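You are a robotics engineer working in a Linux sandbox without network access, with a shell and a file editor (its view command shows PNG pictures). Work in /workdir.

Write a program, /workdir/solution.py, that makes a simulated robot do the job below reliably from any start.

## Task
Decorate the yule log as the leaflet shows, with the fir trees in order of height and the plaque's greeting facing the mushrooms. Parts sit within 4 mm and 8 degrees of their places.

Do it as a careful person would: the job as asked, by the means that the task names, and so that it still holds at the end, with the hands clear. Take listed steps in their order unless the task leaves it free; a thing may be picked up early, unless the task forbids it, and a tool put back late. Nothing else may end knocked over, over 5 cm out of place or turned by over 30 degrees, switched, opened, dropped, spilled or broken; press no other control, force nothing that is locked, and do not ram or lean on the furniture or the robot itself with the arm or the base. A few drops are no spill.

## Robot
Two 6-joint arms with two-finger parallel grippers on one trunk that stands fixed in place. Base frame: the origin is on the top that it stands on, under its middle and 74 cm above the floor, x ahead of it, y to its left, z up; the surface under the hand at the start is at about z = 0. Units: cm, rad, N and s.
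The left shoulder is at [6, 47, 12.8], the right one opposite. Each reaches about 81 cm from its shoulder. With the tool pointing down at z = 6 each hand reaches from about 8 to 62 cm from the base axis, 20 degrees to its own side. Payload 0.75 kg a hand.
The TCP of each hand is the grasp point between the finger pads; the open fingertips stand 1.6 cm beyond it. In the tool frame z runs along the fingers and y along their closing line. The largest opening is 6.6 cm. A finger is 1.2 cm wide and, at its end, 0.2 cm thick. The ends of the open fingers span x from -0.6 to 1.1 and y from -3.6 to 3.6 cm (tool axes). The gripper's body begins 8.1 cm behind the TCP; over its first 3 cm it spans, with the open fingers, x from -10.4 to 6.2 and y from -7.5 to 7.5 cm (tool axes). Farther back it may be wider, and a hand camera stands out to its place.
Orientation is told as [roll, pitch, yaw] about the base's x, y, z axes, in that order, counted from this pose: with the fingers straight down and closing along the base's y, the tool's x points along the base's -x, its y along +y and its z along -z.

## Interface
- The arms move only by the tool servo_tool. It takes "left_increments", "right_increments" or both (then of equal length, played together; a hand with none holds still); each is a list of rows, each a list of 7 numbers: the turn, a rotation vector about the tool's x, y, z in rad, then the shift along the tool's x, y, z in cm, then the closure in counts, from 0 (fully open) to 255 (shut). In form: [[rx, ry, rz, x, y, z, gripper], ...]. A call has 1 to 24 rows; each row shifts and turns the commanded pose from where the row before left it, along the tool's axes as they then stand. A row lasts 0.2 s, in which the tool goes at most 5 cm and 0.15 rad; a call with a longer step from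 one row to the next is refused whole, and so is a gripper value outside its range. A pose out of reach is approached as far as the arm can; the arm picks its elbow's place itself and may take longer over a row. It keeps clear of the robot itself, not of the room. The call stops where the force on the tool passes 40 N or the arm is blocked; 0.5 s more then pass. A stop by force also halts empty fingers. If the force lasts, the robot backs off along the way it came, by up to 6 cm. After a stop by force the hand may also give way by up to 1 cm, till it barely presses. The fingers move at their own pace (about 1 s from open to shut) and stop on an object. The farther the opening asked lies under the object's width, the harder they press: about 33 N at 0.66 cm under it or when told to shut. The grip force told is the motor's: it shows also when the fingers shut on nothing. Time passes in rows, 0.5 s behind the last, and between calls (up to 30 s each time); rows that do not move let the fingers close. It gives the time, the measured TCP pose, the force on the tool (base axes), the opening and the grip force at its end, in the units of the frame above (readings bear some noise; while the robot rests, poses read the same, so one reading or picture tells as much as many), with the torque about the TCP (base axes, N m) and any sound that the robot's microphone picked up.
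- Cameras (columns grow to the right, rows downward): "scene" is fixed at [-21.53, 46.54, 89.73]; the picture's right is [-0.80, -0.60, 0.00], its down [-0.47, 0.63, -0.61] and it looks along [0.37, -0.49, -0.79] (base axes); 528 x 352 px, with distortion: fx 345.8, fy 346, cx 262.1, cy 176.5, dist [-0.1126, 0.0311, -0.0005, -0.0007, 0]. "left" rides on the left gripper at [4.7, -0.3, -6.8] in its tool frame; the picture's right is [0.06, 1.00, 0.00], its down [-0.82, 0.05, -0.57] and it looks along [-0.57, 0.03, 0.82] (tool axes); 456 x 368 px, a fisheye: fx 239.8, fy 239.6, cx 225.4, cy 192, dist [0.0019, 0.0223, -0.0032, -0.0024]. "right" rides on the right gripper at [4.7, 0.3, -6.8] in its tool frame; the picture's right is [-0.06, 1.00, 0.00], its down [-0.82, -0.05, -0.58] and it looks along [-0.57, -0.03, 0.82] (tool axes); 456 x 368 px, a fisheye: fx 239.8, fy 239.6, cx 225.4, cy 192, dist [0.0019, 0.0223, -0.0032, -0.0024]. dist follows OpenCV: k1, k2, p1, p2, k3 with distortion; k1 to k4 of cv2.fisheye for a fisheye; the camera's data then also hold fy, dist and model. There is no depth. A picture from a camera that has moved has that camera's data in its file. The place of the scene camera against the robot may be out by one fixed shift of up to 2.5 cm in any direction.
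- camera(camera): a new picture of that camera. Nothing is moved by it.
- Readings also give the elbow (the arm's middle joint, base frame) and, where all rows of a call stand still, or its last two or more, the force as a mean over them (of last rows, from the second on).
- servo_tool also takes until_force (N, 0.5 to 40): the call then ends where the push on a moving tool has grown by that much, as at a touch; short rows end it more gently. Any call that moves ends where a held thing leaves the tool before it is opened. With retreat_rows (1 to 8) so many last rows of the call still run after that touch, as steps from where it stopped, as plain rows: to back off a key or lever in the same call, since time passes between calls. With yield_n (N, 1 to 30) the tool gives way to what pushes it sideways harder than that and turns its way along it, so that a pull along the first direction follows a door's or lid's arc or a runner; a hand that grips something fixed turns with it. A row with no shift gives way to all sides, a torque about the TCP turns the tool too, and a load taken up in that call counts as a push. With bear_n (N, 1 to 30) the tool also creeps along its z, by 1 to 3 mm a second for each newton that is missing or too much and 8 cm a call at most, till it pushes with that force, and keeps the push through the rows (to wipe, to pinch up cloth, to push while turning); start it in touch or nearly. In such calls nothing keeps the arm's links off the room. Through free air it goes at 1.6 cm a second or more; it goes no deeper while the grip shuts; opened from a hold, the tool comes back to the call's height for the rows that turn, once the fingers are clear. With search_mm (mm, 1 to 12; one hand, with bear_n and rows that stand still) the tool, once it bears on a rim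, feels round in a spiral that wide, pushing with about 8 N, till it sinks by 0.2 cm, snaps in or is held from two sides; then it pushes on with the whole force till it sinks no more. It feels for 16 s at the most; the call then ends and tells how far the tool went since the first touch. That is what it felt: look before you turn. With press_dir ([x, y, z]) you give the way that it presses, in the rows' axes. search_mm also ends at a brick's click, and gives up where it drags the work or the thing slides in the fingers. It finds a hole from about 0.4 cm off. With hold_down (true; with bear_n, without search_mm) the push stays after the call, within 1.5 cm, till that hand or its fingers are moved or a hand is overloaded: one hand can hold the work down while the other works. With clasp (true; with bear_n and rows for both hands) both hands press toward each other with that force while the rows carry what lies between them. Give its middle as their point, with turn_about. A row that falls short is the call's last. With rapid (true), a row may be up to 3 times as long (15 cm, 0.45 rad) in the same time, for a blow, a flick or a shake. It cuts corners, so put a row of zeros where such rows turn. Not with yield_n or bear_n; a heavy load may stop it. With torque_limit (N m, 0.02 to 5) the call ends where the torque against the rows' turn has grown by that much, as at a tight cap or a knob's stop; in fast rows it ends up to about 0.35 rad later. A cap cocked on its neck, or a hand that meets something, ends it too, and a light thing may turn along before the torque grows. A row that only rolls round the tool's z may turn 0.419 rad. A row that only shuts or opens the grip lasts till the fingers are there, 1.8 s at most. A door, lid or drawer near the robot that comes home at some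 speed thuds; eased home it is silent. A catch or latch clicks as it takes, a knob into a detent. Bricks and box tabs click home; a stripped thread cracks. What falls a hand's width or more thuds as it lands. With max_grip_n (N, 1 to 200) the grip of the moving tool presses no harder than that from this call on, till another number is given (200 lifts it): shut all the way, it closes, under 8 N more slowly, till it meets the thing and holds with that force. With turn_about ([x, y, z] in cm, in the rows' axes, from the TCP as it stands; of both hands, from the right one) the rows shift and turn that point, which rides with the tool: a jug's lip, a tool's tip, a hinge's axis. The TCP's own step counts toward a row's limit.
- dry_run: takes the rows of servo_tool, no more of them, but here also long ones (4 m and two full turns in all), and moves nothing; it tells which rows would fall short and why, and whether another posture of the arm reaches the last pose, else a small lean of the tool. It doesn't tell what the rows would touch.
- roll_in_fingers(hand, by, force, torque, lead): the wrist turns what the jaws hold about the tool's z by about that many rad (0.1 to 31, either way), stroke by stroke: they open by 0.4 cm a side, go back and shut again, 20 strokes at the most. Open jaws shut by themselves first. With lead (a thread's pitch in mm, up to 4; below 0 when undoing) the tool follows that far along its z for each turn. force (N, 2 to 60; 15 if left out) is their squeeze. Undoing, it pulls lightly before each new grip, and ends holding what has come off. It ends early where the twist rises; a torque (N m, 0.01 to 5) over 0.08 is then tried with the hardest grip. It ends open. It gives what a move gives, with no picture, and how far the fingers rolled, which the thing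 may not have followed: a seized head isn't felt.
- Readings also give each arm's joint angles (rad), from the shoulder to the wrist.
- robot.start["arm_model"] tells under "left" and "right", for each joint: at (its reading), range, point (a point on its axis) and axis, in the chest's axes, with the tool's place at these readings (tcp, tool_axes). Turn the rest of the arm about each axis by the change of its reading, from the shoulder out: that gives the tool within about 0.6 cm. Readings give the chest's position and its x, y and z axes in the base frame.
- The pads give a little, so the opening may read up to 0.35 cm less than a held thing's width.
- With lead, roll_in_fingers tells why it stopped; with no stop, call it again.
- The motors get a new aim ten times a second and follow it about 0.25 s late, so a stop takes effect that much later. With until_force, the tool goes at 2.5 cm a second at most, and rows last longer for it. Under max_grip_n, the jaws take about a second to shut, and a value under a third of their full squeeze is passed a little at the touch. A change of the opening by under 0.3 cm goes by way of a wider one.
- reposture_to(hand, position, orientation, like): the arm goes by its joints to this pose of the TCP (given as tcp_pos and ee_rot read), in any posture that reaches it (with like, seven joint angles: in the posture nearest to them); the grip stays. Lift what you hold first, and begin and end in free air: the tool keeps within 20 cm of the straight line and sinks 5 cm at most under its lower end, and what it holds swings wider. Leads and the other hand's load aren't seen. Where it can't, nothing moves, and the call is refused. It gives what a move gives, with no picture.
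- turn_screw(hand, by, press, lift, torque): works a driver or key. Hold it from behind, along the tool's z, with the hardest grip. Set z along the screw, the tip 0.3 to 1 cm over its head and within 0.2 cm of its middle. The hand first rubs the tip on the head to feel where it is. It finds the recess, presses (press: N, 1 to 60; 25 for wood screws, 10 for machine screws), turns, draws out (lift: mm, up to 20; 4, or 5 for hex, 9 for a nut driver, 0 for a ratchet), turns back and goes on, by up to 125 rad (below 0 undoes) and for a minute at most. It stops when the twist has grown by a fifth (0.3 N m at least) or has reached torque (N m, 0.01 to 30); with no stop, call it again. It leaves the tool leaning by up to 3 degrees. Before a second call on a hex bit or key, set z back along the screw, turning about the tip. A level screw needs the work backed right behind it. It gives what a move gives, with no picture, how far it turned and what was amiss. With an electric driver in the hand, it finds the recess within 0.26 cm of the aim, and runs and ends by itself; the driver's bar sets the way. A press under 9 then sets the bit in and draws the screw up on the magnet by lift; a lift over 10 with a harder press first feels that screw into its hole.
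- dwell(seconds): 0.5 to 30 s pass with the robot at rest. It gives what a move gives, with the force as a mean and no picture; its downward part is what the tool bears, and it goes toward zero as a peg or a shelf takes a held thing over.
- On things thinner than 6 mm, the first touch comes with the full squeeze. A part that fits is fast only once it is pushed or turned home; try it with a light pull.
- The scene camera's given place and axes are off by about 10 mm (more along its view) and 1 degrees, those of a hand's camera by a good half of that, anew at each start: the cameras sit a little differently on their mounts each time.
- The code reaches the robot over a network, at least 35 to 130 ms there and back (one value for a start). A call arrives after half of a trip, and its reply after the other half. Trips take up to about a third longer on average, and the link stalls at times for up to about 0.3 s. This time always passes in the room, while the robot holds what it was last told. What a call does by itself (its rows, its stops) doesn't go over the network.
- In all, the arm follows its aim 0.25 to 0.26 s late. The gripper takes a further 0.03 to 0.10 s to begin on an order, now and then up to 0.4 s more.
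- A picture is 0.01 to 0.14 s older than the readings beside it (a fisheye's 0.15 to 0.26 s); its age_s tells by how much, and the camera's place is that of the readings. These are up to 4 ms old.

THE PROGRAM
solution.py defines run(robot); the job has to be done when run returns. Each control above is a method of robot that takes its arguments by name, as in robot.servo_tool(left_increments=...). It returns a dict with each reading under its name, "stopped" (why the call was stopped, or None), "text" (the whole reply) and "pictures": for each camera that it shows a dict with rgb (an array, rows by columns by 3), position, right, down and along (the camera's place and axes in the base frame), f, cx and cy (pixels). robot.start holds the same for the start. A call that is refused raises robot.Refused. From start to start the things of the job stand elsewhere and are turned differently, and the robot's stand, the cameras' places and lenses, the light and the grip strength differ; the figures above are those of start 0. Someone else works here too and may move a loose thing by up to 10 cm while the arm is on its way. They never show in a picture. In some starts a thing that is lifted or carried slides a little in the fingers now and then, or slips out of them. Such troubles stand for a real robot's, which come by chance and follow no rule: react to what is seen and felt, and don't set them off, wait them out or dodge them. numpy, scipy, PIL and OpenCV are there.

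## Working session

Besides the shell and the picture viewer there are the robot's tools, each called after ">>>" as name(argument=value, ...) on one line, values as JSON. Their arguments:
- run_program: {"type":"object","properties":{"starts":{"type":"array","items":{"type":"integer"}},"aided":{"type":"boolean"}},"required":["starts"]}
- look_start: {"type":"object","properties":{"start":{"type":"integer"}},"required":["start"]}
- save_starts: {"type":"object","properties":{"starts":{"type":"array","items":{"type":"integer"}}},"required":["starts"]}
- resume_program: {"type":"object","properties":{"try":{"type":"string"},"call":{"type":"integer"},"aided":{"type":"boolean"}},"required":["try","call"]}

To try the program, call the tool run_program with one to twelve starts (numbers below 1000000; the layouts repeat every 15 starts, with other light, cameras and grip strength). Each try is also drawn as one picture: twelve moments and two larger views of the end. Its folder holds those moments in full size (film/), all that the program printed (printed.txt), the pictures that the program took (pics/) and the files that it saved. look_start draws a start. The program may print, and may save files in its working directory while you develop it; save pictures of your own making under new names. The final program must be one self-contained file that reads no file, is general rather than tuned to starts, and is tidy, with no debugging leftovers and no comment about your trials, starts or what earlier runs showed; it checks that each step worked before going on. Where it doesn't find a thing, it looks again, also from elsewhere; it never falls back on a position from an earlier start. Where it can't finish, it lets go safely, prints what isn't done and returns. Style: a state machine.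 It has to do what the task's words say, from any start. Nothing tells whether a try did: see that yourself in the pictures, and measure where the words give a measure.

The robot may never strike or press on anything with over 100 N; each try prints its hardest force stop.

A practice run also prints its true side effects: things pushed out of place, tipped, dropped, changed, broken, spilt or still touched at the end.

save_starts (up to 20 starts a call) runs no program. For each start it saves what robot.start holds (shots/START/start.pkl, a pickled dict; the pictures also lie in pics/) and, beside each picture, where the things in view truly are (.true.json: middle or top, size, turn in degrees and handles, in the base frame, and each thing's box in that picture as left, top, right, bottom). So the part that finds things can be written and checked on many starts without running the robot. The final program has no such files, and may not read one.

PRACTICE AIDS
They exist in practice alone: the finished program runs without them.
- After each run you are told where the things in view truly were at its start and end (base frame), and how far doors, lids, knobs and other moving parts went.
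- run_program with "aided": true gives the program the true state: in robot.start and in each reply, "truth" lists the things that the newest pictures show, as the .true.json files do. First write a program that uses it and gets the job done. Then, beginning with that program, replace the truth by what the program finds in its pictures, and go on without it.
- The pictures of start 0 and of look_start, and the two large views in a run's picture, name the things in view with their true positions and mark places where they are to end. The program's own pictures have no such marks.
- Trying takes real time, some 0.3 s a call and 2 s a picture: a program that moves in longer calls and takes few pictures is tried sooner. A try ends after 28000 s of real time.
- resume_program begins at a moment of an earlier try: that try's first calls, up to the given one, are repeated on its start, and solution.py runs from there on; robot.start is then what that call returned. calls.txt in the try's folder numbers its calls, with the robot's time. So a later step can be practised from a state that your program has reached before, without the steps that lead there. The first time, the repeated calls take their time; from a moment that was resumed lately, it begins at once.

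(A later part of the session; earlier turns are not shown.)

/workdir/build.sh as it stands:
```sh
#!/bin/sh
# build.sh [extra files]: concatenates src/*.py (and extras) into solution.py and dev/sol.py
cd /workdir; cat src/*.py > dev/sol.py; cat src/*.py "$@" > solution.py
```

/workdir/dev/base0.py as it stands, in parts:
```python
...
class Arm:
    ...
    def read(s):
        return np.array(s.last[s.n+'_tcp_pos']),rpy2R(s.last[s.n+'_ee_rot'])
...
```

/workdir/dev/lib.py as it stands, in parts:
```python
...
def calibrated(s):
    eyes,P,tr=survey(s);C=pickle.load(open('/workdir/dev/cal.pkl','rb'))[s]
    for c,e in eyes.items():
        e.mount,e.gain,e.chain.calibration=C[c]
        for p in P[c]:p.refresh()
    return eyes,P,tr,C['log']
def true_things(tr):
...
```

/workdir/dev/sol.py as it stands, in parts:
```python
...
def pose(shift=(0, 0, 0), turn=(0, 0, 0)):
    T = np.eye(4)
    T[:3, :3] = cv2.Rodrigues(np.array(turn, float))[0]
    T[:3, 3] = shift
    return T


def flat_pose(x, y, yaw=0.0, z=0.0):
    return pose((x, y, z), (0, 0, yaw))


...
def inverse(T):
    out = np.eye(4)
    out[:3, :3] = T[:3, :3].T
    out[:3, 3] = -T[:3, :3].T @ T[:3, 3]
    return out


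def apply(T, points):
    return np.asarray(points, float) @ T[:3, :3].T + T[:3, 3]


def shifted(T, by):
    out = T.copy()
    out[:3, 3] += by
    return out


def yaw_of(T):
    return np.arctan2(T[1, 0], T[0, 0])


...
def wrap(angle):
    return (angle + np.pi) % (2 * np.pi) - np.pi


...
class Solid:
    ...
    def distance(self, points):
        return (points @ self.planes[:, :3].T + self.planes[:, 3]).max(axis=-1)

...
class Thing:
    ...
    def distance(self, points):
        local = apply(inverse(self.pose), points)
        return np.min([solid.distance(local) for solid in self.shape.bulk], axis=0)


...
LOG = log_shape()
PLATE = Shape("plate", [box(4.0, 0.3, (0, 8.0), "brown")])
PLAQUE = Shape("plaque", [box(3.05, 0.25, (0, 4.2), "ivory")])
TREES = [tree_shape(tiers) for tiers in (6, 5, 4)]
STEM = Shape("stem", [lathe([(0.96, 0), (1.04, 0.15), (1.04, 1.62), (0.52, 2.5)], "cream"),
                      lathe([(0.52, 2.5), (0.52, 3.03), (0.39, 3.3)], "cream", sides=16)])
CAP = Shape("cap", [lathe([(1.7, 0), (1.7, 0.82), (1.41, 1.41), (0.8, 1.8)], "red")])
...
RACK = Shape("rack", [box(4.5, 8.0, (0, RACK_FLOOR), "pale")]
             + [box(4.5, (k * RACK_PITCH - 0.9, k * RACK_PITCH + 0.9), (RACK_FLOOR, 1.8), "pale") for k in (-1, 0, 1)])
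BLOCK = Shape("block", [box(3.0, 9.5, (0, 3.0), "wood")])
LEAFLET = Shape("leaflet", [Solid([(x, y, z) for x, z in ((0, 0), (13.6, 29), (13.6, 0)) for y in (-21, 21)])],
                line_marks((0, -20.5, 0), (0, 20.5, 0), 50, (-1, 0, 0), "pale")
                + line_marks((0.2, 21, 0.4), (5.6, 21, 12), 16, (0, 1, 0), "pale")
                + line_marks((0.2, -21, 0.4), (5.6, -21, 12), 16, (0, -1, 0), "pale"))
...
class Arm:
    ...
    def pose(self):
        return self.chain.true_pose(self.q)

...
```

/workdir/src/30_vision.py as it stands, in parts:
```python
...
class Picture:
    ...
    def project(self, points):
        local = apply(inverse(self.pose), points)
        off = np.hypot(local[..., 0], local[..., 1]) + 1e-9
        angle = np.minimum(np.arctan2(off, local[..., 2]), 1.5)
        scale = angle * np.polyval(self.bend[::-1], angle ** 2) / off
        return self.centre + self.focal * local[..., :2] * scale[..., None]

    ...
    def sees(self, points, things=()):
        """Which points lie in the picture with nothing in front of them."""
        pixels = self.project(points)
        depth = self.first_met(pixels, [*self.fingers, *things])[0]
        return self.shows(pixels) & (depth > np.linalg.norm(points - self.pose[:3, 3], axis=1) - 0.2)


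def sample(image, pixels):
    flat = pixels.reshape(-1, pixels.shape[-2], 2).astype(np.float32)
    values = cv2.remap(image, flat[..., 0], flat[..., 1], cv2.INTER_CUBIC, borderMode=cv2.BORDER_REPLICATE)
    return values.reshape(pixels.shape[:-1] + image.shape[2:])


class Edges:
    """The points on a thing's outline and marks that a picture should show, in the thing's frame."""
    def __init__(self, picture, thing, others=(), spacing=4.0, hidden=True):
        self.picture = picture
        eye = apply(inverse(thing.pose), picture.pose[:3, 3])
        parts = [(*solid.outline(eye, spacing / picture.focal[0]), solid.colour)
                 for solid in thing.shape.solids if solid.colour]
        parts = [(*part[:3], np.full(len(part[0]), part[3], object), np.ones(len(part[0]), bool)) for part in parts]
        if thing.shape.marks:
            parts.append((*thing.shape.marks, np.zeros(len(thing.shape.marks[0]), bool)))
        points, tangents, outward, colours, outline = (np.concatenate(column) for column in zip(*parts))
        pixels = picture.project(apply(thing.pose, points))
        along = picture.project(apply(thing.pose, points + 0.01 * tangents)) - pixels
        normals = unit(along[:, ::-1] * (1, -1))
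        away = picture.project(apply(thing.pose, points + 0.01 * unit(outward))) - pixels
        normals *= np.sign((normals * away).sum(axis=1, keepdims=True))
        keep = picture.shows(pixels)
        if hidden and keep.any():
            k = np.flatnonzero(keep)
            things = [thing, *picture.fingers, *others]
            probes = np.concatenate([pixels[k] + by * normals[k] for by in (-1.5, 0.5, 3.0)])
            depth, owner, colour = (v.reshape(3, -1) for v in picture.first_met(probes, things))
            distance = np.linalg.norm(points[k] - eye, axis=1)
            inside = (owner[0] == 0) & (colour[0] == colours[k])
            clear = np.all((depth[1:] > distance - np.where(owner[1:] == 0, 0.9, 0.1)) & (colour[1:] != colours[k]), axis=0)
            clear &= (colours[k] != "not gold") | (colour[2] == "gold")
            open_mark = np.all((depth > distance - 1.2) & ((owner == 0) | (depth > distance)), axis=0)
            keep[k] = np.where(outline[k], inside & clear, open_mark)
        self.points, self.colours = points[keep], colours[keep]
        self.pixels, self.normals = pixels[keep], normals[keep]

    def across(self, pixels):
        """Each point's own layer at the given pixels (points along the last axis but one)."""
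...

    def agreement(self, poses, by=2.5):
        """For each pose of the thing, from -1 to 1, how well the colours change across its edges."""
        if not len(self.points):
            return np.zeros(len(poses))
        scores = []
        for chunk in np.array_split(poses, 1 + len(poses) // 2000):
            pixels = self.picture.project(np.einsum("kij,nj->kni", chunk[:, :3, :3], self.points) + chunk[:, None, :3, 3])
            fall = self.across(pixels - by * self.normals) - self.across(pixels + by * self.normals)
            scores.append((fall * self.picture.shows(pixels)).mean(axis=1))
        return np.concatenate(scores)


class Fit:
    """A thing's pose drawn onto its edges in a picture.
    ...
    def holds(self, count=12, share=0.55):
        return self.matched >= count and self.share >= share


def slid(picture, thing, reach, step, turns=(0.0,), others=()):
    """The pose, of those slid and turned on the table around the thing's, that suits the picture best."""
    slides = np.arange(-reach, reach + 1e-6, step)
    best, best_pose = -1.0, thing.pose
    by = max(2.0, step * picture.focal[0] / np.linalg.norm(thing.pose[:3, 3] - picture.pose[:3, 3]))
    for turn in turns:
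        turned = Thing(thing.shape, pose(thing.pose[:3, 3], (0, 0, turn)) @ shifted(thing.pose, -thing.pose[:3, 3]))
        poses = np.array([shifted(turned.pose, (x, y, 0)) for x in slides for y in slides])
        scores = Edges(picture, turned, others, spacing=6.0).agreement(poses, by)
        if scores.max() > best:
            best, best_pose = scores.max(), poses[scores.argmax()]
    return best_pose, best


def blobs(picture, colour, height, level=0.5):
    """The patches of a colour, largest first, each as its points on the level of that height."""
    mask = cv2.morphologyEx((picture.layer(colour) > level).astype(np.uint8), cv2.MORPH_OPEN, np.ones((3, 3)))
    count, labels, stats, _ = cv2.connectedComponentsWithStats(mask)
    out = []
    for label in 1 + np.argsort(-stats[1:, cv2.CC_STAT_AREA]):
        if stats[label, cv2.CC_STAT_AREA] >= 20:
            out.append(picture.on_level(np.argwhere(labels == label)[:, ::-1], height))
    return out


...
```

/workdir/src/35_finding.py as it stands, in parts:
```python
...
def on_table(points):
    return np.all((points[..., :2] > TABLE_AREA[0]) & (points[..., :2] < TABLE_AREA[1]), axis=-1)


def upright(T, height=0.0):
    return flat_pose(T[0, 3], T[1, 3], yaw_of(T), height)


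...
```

```bash
cd /workdir
python3 - <<'E'
s=open('src/30_vision.py').read()
a=s.index("def slid(");b=s.index("def blobs(")
s=s[:a]+'''def slid(pictures, thing, reach, step, turns=(0.0,), others=()):
    """The pose, of those slid and turned on the table around the thing's, that suits the pictures best."""
    slides = np.arange(-reach, reach + 1e-6, step)
    best, best_pose = -1.0, thing.pose
    for turn in turns:
        turned = Thing(thing.shape, pose(thing.pose[:3, 3], (0, 0, turn)) @ shifted(thing.pose, -thing.pose[:3, 3]))
        poses = np.array([shifted(turned.pose, (x, y, 0)) for x in slides for y in slides])
        scores = sum(Edges(picture, turned, others, spacing=6.0).agreement(poses, step) for picture in pictures)
        if scores.max() > best:
            best, best_pose = scores.max(), poses[scores.argmax()]
    return best_pose, best / len(pictures)


'''+s[b:]
s=s.replace('''    def agreement(self, poses, by=2.5):
        """For each pose of the thing, from -1 to 1, how well the colours change across its edges."""
        if not len(self.points):
            return np.zeros(len(poses))
        scores = []
''','''    def agreement(self, poses, slack):
        """For each pose of the thing, from -1 to 1, how well the colours change within slack of its edges."""
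        if len(self.points) < 5:
            return np.zeros(len(poses))
        scores, by = [], np.maximum(2.0, 0.8 * slack * self.picture.focal[0] / self.distances)[:, None]
''').replace('''        self.pixels, self.normals = pixels[keep], normals[keep]
''','''        self.pixels, self.normals = pixels[keep], normals[keep]
        self.distances = np.linalg.norm(self.points - eye, axis=1)
''')
open('src/30_vision.py','w').write(s)
s=open('src/35_finding.py').read()
s=s.replace("slid(picture,","slid([picture],")
s+='''

ON_TABLE = (0.6, 0.6, 0.12, 0.004, 0.004, 0.05)


def refit(picture, thing, others, reach=0.0, spread=ON_TABLE, turns=(0.0,)):
    """The fit of a thing that rests about where it is thought to be."""
    near = slid([picture], thing, reach, 0.25, turns, others)[0] if reach else thing.pose
    return Fit(picture, Thing(thing.shape, near), spread, (6, 4, 3, 2), others)


def find_leaflet(pictures, log):
    """The leaflet stands behind the log; its foot and sides are searched for there."""
    guess = Thing(LEAFLET, log.pose @ pose((14, 0, 0)))
    for reach, step, turns in ((14, 1.0, np.arange(-12, 13, 3)), (1.5, 0.3, np.arange(-2, 3))):
        guess.pose, score = slid(pictures, guess, reach, step, np.radians(turns), [log])
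    return guess if score > 0.3 else None


def free_of(point, things, margin=0.0):
    return bool(on_table(point)) and all(thing.distance(point) > margin for thing in things)


def find_holder(pictures, shape, others):
    """The rack or the block, by its colour and outline; it may be turned end for end."""
    best = None
    for picture in pictures:
        for points in blobs(picture, shape.colour, shape.height)[:6]:
            points = points[on_table(points)][::3]
            for other in others:
                points = points[other.distance(points) > 0.5]
            if len(points) < 150:
                continue
            centre, sides, angle = cv2.minAreaRect(points[:, :2].astype(np.float32))
            if not (12 < max(sides) < 25 and 4.5 < min(sides) < 14):
                continue
            guess = Thing(shape, flat_pose(*centre, np.radians(angle + 90 * (sides[0] > sides[1]))))
            guess.pose, _ = slid([picture], guess, 2.4, 0.4, np.radians([-8, -4, 0, 4, 8]), others)
            fit = refit(picture, guess, others)
            if fit.holds(40, 0.45) and (best is None or fit.matched * fit.share > best.matched * best.share):
                best = fit
    return None if best is None else Thing(shape, upright(best.pose))


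def find_in_holder(pictures, holder, shapes, pitch, floor, others):
    """Which of the shapes stands in which of a holder's three places, and just where."""
    places = [holder.pose @ pose((0, k * pitch, floor)) for k in (-1, 0, 1)]
    near = sorted(pictures, key=lambda p: -p.sees(np.array([T[:3, 3] for T in places]), others).sum()
                  + np.linalg.norm(p.pose[:3, 3] - holder.middle) / 100)[:3]

    def suits(order):
        things = [Thing(shape, T) for shape, T in zip(order, places)]
        return sum(slid([p], thing, 0.4, 0.2, others=[holder, *others, *(t for t in things if t is not thing)])[1]
                   for thing in things for p in near)

    things = [Thing(shape, T) for shape, T in zip(max(set(itertools.permutations(shapes)), key=suits), places)]
    found = []
    for thing in things:
        rest = [holder, *others, *(t for t in things if t is not thing)]
        fit = max((refit(p, thing, rest, spread=(0.4, 0.25, 0.1, 0.004, 0.004, 0.02)) for p in near),
                  key=lambda f: f.matched * f.share)
        if fit.holds(10, 0.5):
            found.append(Thing(thing.shape, upright(fit.pose, floor)))
    return found


def find_standing(pictures, shape, others):
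    """All things of a round shape that stand on the table."""
    fits = []
    for picture in pictures:
        for points in blobs(picture, shape.colour, shape.height / 2):
            middle = np.median(points, axis=0)
            size = np.percentile(np.linalg.norm(points - middle, axis=1), 90)
            if not (0.5 * shape.radius < size < 2.2 * shape.radius and free_of(middle, others, 0.5)
                    and np.linalg.norm(middle - picture.pose[:3, 3]) < 50 and picture.sees(middle[None], others)[0]):
                continue
            fit = refit(picture, Thing(shape, flat_pose(*middle[:2])), others, reach=0.75)
            if fit.holds(10, 0.7):
                fits.append(fit)
    found = []
    for fit in sorted(fits, key=lambda f: -f.matched * f.share):
        if all(np.linalg.norm(fit.pose[:2, 3] - thing.pose[:2, 3]) > 1.8 * shape.radius for thing in found):
            found.append(Thing(shape, upright(fit.pose)))
    return found


def lettering(pictures, plaque, side, others):
    """How much dark writing shows on one face of the plaque, or None if no picture shows that face."""
    face = apply(plaque.pose, [(x, side * 0.26, z) for x in np.linspace(-2.2, 2.2, 40) for z in np.linspace(1.7, 3.5, 16)])
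    best, most = None, 250
    for picture in pictures:
        if picture.sees(face[::13], [plaque, *others]).all() and side * apply(inverse(plaque.pose), picture.pose[:3, 3])[1] > 1:
            pixels = picture.project(face)
            area = cv2.contourArea(cv2.convexHull(pixels.astype(np.float32)))
            if area > most / 2:
                light = sample(picture.rgb[..., 1], pixels[None])[0].reshape(40, 16)
                best, most = float(np.std(light / np.median(light, axis=0))), 2 * area
    return best
'''
open('src/35_finding.py','w').write(s)
E
./build.sh; cd dev; cat > t11.py <<'E'
from lib import *
def err(t,T):
    c=min((x for x in T if x.shape is t.shape),key=lambda x:np.linalg.norm(x.pose[:3,3]-t.pose[:3,3]));d=t.pose[:2,3]-c.pose[:2,3]
    return f"{t.shape.kind}:{10*np.linalg.norm(d):.0f}"+(f"/{np.degrees(wrap(2*(yaw_of(t.pose)-yaw_of(c.pose)))/2):.0f}" if t.shape.kind in('plate','plaque','rack','block','leaflet') else '')
for s in range(12):
    e,P,tr,lg=calibrated(s);T=true_things(tr);log=Thing(LOG,lg);t0=time.time()
    lf=find_leaflet([P[c][k] for c in P for k in(3,4)],log);O=[log,lf];out=[lf]
    rack=find_holder(P['left'],RACK,O);blk=find_holder(P['right'],BLOCK,O);out+=[rack,blk]
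    a=find_in_holder(P['left'],rack,[PLATE,PLATE,PLAQUE],5.5,.6,O);b=find_in_holder(P['right'],blk,TREES,6.6,.6,O);O+=[rack,blk]+a+b
    st=find_standing(P['left'],STEM,O);cp=find_standing(P['right'],CAP,O)
    pl=[t for t in T if t.shape is PLAQUE][0];mine=[t for t in a if t.shape is PLAQUE][0];sg=np.sign(mine.pose[:3,0]@pl.pose[:3,0])
    print(s,' '.join(err(t,T) for t in out+a+b+st+cp),[None if v is None else round(v,3) for v in[lettering(P['left']+P['right'],mine,k*sg,[o for o in O if o is not mine]) for k in(-1,1)]],round(time.time()-t0))
E
python3 t11.py
```

```text
0 leaflet:8/0 rack:2/-0 block:2/-0 plaque:2/-0 plate:1/-1 plate:1/-0 tree:3 tree:2 tree:2 stem:2 stem:1 stem:2 cap:3 cap:3 cap:2 [0.109, 0.051] 3
1 leaflet:4/0 rack:4/0 block:2/-0 plaque:2/0 plate:4/1 plate:2/1 tree:1 tree:1 tree:3 stem:6 stem:6 stem:9 cap:1 cap:1 cap:1 [0.1, 0.029] 2
2 leaflet:13/0 rack:4/1 block:3/0 plaque:1/1 plate:3/1 plate:6/1 tree:2 tree:2 tree:3 stem:5 stem:4 stem:3 cap:4 cap:2 cap:4 [0.103, 0.022] 3
3 leaflet:14/0 rack:1/-0 block:2/-1 plaque:0/-1 plate:0/-1 plate:1/-0 tree:1 tree:2 tree:1 stem:2 stem:2 stem:1 cap:1 cap:0 cap:1 [0.074, 0.025] 3
4 leaflet:7/0 rack:5/0 block:3/0 plaque:3/0 plate:3/1 plate:4/0 tree:4 tree:4 tree:3 stem:5 stem:5 stem:2 cap:2 cap:2 cap:3 [0.099, 0.053] 2
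5 leaflet:14/0 rack:2/0 block:1/-0 plaque:2/-0 plate:1/0 plate:1/0 tree:1 tree:1 tree:1 stem:2 stem:2 stem:4 cap:0 cap:1 cap:1 [0.106, 0.039] 3
6 leaflet:14/1 rack:3/-0 block:3/0 plaque:1/-0 plate:1/-1 plate:0/-1 tree:2 tree:3 tree:4 stem:0 stem:3 stem:0 cap:4 cap:1 cap:2 [None, None] 2
7 leaflet:7/-1 rack:1/0 block:2/-0 plate:1/1 plate:1/0 plaque:1/0 tree:2 tree:2 tree:2 stem:2 stem:3 stem:1 cap:2 cap:2 cap:2 [0.107, 0.04] 2
8 leaflet:31/0 rack:1/-0 block:2/0 plate:1/-1 plate:1/0 plaque:1/-1 tree:2 tree:1 tree:3 stem:1 stem:1 stem:1 cap:2 cap:3 cap:3 [0.097, 0.029] 3
9 leaflet:7/-1 rack:3/0 block:2/-0 plaque:3/-0 plate:2/-1 plate:3/-0 tree:2 tree:1 tree:0 stem:1 stem:3 stem:3 cap:2 cap:1 cap:1 [0.06, 0.034] 3
10 leaflet:10/0 rack:3/0 block:4/-0 plaque:3/1 plate:2/0 plate:3/0 tree:3 tree:2 tree:4 stem:3 stem:1 stem:3 cap:1 cap:4 cap:1 [0.105, 0.038] 3
11 leaflet:24/0 rack:2/-1 block:4/-0 plaque:1/-0 plate:1/-0 plate:2/-0 tree:6 tree:6 tree:5 stem:2 stem:1 stem:3 cap:3 cap:3 cap:1 [0.083, 0.049] 2
```

```bash
cd /workdir && ls -la . src dev runs && cat build.sh && cat src/10_geometry.py src/15_shapes.py
```

```text
.:
total 92
drwxr-xr-x  9 agent agent  4096 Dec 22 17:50 .
drwxr-xr-x 22 root  root   4096 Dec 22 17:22 ..
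-rwxr-xr-x  1 agent agent   175 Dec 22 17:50 build.sh
drwxr-xr-x  2 agent agent  4096 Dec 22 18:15 dev
-rw-r--r--  1 agent agent   720 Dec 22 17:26 mont.py
drwxr-xr-x  2 agent agent  4096 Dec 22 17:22 pics
drwxr-xr-x 21 agent agent  4096 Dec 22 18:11 runs
drwxr-xr-x 17 agent agent  4096 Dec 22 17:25 shots
-rw-r--r--  1 agent agent 42897 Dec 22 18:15 solution.py
drwxr-xr-x  2 agent agent  4096 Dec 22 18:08 src
drwxr-xr-x  3 agent agent  4096 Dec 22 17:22 start0
drwxr-xr-x  2 agent agent  4096 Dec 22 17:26 view

dev:
total 102688
drwxr-xr-x 2 agent agent     4096 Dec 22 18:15 .
drwxr-xr-x 9 agent agent     4096 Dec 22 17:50 ..
-rw-r--r-- 1 agent agent     5389 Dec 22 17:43 F.pkl
-rw-r--r-- 1 agent agent    24022 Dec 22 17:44 O.pkl
-rw-r--r-- 1 agent agent 48404017 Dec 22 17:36 V.pkl
-rw-r--r-- 1 agent agent 52443012 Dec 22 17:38 V2.pkl
-rw-r--r-- 1 agent agent   117422 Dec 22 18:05 all.pkl
-rw-r--r-- 1 agent agent      803 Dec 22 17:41 an1.py
-rw-r--r-- 1 agent agent     1372 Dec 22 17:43 an2.py
-rw-r--r-- 1 agent agent     1182 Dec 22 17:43 an3.py
-rw-r--r-- 1 agent agent     4939 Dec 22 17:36 ba.py
-rw-r--r-- 1 agent agent     2263 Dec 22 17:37 ba2.py
-rw-r--r-- 1 agent agent     2078 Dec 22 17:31 base0.py
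-rw-r--r-- 1 agent agent     9579 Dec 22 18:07 cal.pkl
-rw-r--r-- 1 agent agent  2282213 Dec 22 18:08 col.pkl
-rw-r--r-- 1 agent agent     1898 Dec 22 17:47 exp4.py
-rw-r--r-- 1 agent agent      881 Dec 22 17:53 exp5.py
-rw-r--r-- 1 agent agent     1368 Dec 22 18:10 exp6.py
-rw-r--r-- 1 agent agent     3926 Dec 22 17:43 fing.py
-rw-r--r-- 1 agent agent     1162 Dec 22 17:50 g1.py
-rw-r--r-- 1 agent agent     1654 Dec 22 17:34 geo.py
-rw-r--r-- 1 agent agent     1236 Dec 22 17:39 kin.py
-rw-r--r-- 1 agent agent     4900 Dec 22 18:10 lib.py
-rw-r--r-- 1 agent agent  1682490 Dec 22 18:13 self.pkl
-rw-r--r-- 1 agent agent    42897 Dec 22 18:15 sol.py
-rw-r--r-- 1 agent agent      335 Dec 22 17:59 t1.py
-rw-r--r-- 1 agent agent     1598 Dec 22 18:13 t10.py
-rw-r--r-- 1 agent agent     1176 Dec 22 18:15 t11.py
-rw-r--r-- 1 agent agent      894 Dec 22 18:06 t2.py
-rw-r--r-- 1 agent agent     2095 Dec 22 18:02 t3.py
-rw-r--r-- 1 agent agent     1592 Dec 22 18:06 t4.py
-rw-r--r-- 1 agent agent     1033 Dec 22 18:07 t5.py
-rw-r--r-- 1 agent agent      644 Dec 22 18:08 t6.py
-rw-r--r-- 1 agent agent     1629 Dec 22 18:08 t7.py
-rw-r--r-- 1 agent agent      723 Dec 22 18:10 t8.py
-rw-r--r-- 1 agent agent      476 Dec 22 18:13 t9.py
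-rw-r--r-- 1 agent agent      677 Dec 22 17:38 wire.py

runs:
total 84
drwxr-xr-x 21 agent agent 4096 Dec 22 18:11 .
drwxr-xr-x  9 agent agent 4096 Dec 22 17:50 ..
drwxr-xr-x  3 agent agent 4096 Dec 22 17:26 002_start3
drwxr-xr-x  4 agent agent 4096 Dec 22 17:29 003_start0
drwxr-xr-x  4 agent agent 4096 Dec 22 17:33 004_start7
drwxr-xr-x  4 agent agent 4096 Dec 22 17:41 005_start5
drwxr-xr-x  4 agent agent 4096 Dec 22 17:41 005_start7
drwxr-xr-x  4 agent agent 4096 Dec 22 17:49 006_start7
drwxr-xr-x  4 agent agent 4096 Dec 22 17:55 007_start0
drwxr-xr-x  4 agent agent 4096 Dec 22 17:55 007_start1
drwxr-xr-x  4 agent agent 4096 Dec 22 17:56 007_start10
drwxr-xr-x  4 agent agent 4096 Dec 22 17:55 007_start11
drwxr-xr-x  4 agent agent 4096 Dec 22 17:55 007_start2
drwxr-xr-x  4 agent agent 4096 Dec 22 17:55 007_start3
drwxr-xr-x  4 agent agent 4096 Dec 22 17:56 007_start4
drwxr-xr-x  4 agent agent 4096 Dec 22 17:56 007_start5
drwxr-xr-x  4 agent agent 4096 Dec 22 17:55 007_start6
drwxr-xr-x  4 agent agent 4096 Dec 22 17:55 007_start7
drwxr-xr-x  4 agent agent 4096 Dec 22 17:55 007_start8
drwxr-xr-x  4 agent agent 4096 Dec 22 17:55 007_start9
drwxr-xr-x  4 agent agent 4096 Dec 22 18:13 008_start7

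src:
total 64
drwxr-xr-x 2 agent agent  4096 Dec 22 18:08 .
drwxr-xr-x 9 agent agent  4096 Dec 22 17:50 ..
-rw-r--r-- 1 agent agent  1860 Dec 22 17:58 10_geometry.py
-rw-r--r-- 1 agent agent  9372 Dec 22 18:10 15_shapes.py
-rw-r--r-- 1 agent agent  9232 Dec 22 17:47 20_arm.py
-rw-r--r-- 1 agent agent  1635 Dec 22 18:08 28_colour.py
-rw-r--r-- 1 agent agent 13221 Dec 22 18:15 30_vision.py
-rw-r--r-- 1 agent agent  7577 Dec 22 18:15 35_finding.py
#!/bin/sh
# build.sh [extra files]: concatenates src/*.py (and extras) into solution.py and dev/sol.py
cd /workdir; cat src/*.py > dev/sol.py; cat src/*.py "$@" > solution.py
"""Decorates the yule log: end plates, fir trees, plaque, mushroom stems, mushroom caps.

Lengths are in cm and angles in rad unless a name says degrees. A pose is a 4 x 4 matrix.
"""
import itertools
import time

import cv2
import numpy as np
from scipy.optimize import least_squares
from scipy.spatial import ConvexHull
from scipy.spatial.transform import Rotation


class Trouble(Exception):
    """A step did not work; the state machine decides what follows."""


# ---------------------------------------------------------------- poses

TOOL_DOWN = np.diag([-1.0, 1.0, -1.0, 1.0])
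UP = np.array([0.0, 0.0, 1.0])


def pose(shift=(0, 0, 0), turn=(0, 0, 0)):
    T = np.eye(4)
    T[:3, :3] = cv2.Rodrigues(np.array(turn, float))[0]
    T[:3, 3] = shift
    return T


def flat_pose(x, y, yaw=0.0, z=0.0):
    return pose((x, y, z), (0, 0, yaw))


def from_twist(v):
    return pose(v[:3], v[3:6])


def to_twist(T):
    return np.r_[T[:3, 3], Rotation.from_matrix(T[:3, :3]).as_rotvec()]


def inverse(T):
    out = np.eye(4)
    out[:3, :3] = T[:3, :3].T
    out[:3, 3] = -T[:3, :3].T @ T[:3, 3]
    return out


def apply(T, points):
    return np.asarray(points, float) @ T[:3, :3].T + T[:3, 3]


def shifted(T, by):
    out = T.copy()
    out[:3, 3] += by
    return out


def yaw_of(T):
    return np.arctan2(T[1, 0], T[0, 0])


def lean_of(T):
    return np.arccos(np.clip(T[2, 2], -1, 1))


def wrap(angle):
    return (angle + np.pi) % (2 * np.pi) - np.pi


def unit(v):
    v = np.asarray(v, float)
    return v / (np.linalg.norm(v, axis=-1, keepdims=True) + 1e-12)


def tool_pose(point, heading_deg, tilt_deg=0.0):
    """Fingers down and leaning by tilt towards the heading, the way that the camera looks."""
    heading, tilt = np.radians([heading_deg, tilt_deg])
    return pose(point, (0, 0, heading)) @ pose(turn=(0, -tilt, 0)) @ TOOL_DOWN


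# ---------------------------------------------------------------- shapes

class Solid:
    """A convex piece of a thing. Its colour names the layer of a picture in which its outline shows."""

    def __init__(self, corners, colour=None):
        self.corners, self.colour = np.array(corners, float), colour
        hull = ConvexHull(self.corners)
        self.planes = np.unique(hull.equations.round(5), axis=0)
        self.middle = (self.corners.min(axis=0) + self.corners.max(axis=0)) / 2
        self.radius = np.linalg.norm(self.corners - self.middle, axis=1).max()
        edges = [(*np.delete(hull.simplices[face], k), face, other)
                 for face, row in enumerate(hull.neighbors) for k, other in enumerate(row)
                 if face < other and hull.equations[face, :3] @ hull.equations[other, :3] < 0.99999]
        edges = np.array(edges)
        self.ends, self.sides = edges[:, :2], hull.equations[edges[:, 2:]]

    def distance(self, points):
        return (points @ self.planes[:, :3].T + self.planes[:, 3]).max(axis=-1)

    def depth(self, eye, rays):
        """How far along each unit ray the solid is met; infinite where it is missed."""
        out = np.full(len(rays), np.inf)
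        near = np.linalg.norm(np.cross(rays, self.middle - eye), axis=1) < self.radius
        if near.any():
            slope = rays[near] @ self.planes[:, :3].T + 1e-12
            reach = -(self.planes[:, :3] @ eye + self.planes[:, 3]) / slope
            enter = np.where(slope < 0, reach, 0).max(axis=1)
            leave = np.where(slope > 0, reach, np.inf).min(axis=1)
            out[near] = np.where(enter < leave, enter, np.inf)
        return out

    def outline(self, eye, spacing):
        """Points on the outline seen from the eye, that angle apart, with tangents and outward directions."""
        facing = self.sides[..., :3] @ eye + self.sides[..., 3] > 0
        chosen = np.flatnonzero(facing[:, 0] != facing[:, 1])
        a, b = self.corners[self.ends[chosen, 0]], self.corners[self.ends[chosen, 1]]
        spans = np.linalg.norm(unit(a - eye) - unit(b - eye), axis=1) + 1e-9
        marks = np.arange(spacing / 2, spans.sum(), spacing)
        k = np.searchsorted(np.cumsum(spans), marks)
        share = ((np.cumsum(spans)[k] - marks) / spans[k])[:, None]
        weight = share * np.linalg.norm(a[k] - eye, axis=1, keepdims=True)
        share = weight / (weight + (1 - share) * np.linalg.norm(b[k] - eye, axis=1, keepdims=True))
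        points = a[k] + share * (b[k] - a[k])
        return points, unit(b[k] - a[k]), points - self.middle


def box(x, y, z, colour=None):
    """Each of x, y and z is a (low, high) pair, or a half width."""
    return Solid(list(itertools.product(*[v if np.ndim(v) else (-v, v) for v in (x, y, z)])), colour)


def lathe(profile, colour=None, at=(0, 0), sides=32):
    """A round solid from (radius, height) pairs."""
    turn = np.arange(sides) * 2 * np.pi / sides
    return Solid([(at[0] + r * np.cos(a), at[1] + r * np.sin(a), z) for r, z in profile for a in turn], colour)


def line_marks(a, b, count, outward, colour):
    a, b = np.array(a, float), np.array(b, float)
    return [(a + (b - a) * (k + 0.5) / count, unit(b - a), outward, colour) for k in range(count)]


def circle_marks(centre, radius, count, sign, colour):
    turn = np.arange(count) * 2 * np.pi / count
    ways = np.c_[np.cos(turn), np.sin(turn), 0 * turn]
    return [(centre + radius * way, np.cross(UP, way), sign * way, colour) for way in ways]


class Shape:
    """Solids as they look, marks (edges drawn on them) and the bulk that a hand keeps clear of."""

    def __init__(self, kind, solids, marks=(), bulk=None):
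        self.kind, self.solids = kind, solids
        self.marks = [np.array(column) for column in zip(*marks)]
        self.bulk = solids if bulk is None else bulk
        corners = np.vstack([solid.corners for solid in solids])
        self.height = corners[:, 2].max()
        self.radius = np.abs(corners[:, 0]).max()
        self.colour = solids[0].colour


class Thing:
    def __init__(self, shape, at=None):
        self.shape, self.pose = shape, np.eye(4) if at is None else at

    @property
    def middle(self):
        return apply(self.pose, [0, 0, self.shape.height / 2])

    def distance(self, points):
        local = apply(inverse(self.pose), points)
        return np.min([solid.distance(local) for solid in self.shape.bulk], axis=0)


# The log's frame lies under the middle of its board, with the mushrooms' rings towards -x.
BOARD_TOP, LOG_TOP, LOG_X, LOG_END = 0.6, 7.58, 2.55, 12.5
HOLES_Y, SLOT_Y, GROOVE_Y = (9.34, 4.22, -0.3), -7.24, 12.9
RINGS_X, RINGS_Y, RING_TOP = -5.06, (8.53, 2.53, -8.55), 1.3


def log_shape():
    bend = np.linspace(0, np.pi / 2, 9)
    section = [(side * (1.0 + 3 * np.cos(a)), LOG_TOP - 3 + 3 * np.sin(a)) for side in (-1, 1) for a in bend]
    section += [(-4.0, BOARD_TOP), (4.0, BOARD_TOP)]
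    solids = [box(8, 16, (0.15, BOARD_TOP), "gold"),
              Solid([(LOG_X + x, y, z) for x, z in section for y in (-LOG_END, LOG_END)], "not gold")]
    marks = []
    for side in (-1, 1):
        solids.append(box((LOG_X - 4.66, LOG_X + 4.66), sorted((side * 13.3, side * 13.95)), (BOARD_TOP, 2.0), "not gold"))
        solids += [box(sorted((LOG_X + way * 4.15, LOG_X + way * 4.66)), sorted((side * 12.2, side * 13.3)),
                       (BOARD_TOP, 1.8)) for way in (-1, 1)]
        for x, way in ((0.68, side), (0.38, -side)):
            marks += line_marks((LOG_X + side * x, SLOT_Y - 3, LOG_TOP), (LOG_X + side * x, SLOT_Y + 3, LOG_TOP),
                                10, (way, 0, 0), "white")
        marks += [mark for way in (-1, 1) for mark in 2 * line_marks(
            (LOG_X + way * 0.4, SLOT_Y + side * 3.185, LOG_TOP), (LOG_X + way * 0.66, SLOT_Y + side * 3.185, LOG_TOP),
            1, (0, side, 0), "white")]
    for y in HOLES_Y:
        marks += circle_marks((LOG_X, y, LOG_TOP), 0.84, 20, 1, "white")
        marks += circle_marks((LOG_X, y, LOG_TOP), 0.45, 10, -1, "white")
    solids += [lathe([(1.52, BOARD_TOP), (1.52, RING_TOP)], "not gold", (RINGS_X, y)) for y in RINGS_Y]
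    return Shape("log", solids, marks)


def tree_shape(tiers):
    radii = 0.42 + 0.327 * np.arange(tiers)[::-1]
    levels = np.r_[PEG, 3.5 + 0.935 * np.arange(tiers)]
    solids = [lathe([(r, low), (r, high)], "green") for r, low, high in zip(radii, levels, levels[1:])]
    solids.append(lathe([(0.35, 0), (0.35, PEG)], sides=16))
    return Shape("tree", solids, bulk=[lathe([(radii[0], PEG), (radii[0], levels[1]), (0.42, levels[-1])], sides=12),
                                       solids[-1]])


PEG = 2.4
LOG = log_shape()
PLATE = Shape("plate", [box(4.0, 0.3, (0, 8.0), "brown")])
PLAQUE = Shape("plaque", [box(3.05, 0.25, (0, 4.2), "ivory")])
TREES = [tree_shape(tiers) for tiers in (6, 5, 4)]
STEM = Shape("stem", [lathe([(0.96, 0), (1.04, 0.15), (1.04, 1.62), (0.52, 2.5)], "cream"),
                      lathe([(0.52, 2.5), (0.52, 3.03), (0.39, 3.3)], "cream", sides=16)])
CAP = Shape("cap", [lathe([(1.7, 0), (1.7, 0.82), (1.41, 1.41), (0.8, 1.8)], "red")])
RACK_PITCH, RACK_FLOOR, BLOCK_PITCH = 5.5, 0.6, 6.6
RACK = Shape("rack", [box(4.5, 8.0, (0, RACK_FLOOR), "pale")]
             + [box(4.5, (k * RACK_PITCH - 0.9, k * RACK_PITCH + 0.9), (RACK_FLOOR, 1.8), "pale") for k in (-1, 0, 1)])
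BLOCK = Shape("block", [box(3.0, 9.5, (0, 3.0), "wood")])
LEAFLET = Shape("leaflet", [Solid([(x, y, z) for x, z in ((0, 0), (13.6, 29), (13.6, 0)) for y in (-21, 21)])],
                line_marks((0, -20.5, 0), (0, 20.5, 0), 50, (-1, 0, 0), "pale")
                + line_marks((0.2, 21, 0.4), (5.6, 21, 12), 16, (0, 1, 0), "pale")
                + line_marks((0.2, -21, 0.4), (5.6, -21, 12), 16, (0, -1, 0), "pale"))

# A finger in the tool's frame, y counted outward from its pad: the wedge, then the root.
FINGER_TIP = np.array([0.32, 0.0, 1.6])
FINGER_WAIST = [(1.8, 0, -3), (1.8, 2.35, -3), (-2.0, 0.3, -3), (-2.0, 2.5, -3)]
FINGER_PIECES = [FINGER_WAIST + list(itertools.product((-0.18, 0.82), (0, 0.2), (1.62,))),
                 FINGER_WAIST + [(2.7, 0, -4), (2.7, 2.9, -4), (-3.0, 0.4, -4.5), (-3.0, 2.9, -4.5),
                                 (2.2, 0, -6.3), (2.2, 3, -6.3), (-2.6, 0.4, -7), (-2.6, 3, -7)]]
FINGERS = {side: Shape("finger", [Solid(np.multiply(piece, (1, side, 1))) for piece in FINGER_PIECES])
           for side in (-1, 1)}
PALM = Shape("palm", [box((-3.0, 2.6), 7.8, (-9.6, -6.9)), box(3.7, 3.5, (-13.5, -8.3)), box(4.3, 4.3, (-22.5, -13)),
                      box((-11.9, -3.5), 2.6, (-13.6, -9)), box((2.5, 6.3), 1.2, (-8.9, -6.7))])


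def fingers_of(tool, gap):
    return [Thing(shape, tool @ pose((0, side * gap / 2, 0))) for side, shape in FINGERS.items()]


def finger_edges(gap):
    """The sharp edges of the open fingers, by which a camera's place on the hand is found."""
    marks = []
    for side in (-1, 1):
        def at(x, y, z):
            return x, side * (gap / 2 + y), z
        marks += line_marks(at(0.833, 0.237, 1.414), at(1.430, 1.569, -1.591), 16, (1, side, 0), "dark")
        marks += line_marks(at(-0.280, 0.017, 1.295), at(-2.388, 0.605, -4.512), 24, (0, -side, 0), "dark")
        marks += line_marks(at(0.666, 0.013, 1.605), at(-0.034, 0.013, 1.601), 6, (0, -side, 0), "dark")
    return Shape("finger edges", [box(0.01, 0.01, 0.01)], marks)
```

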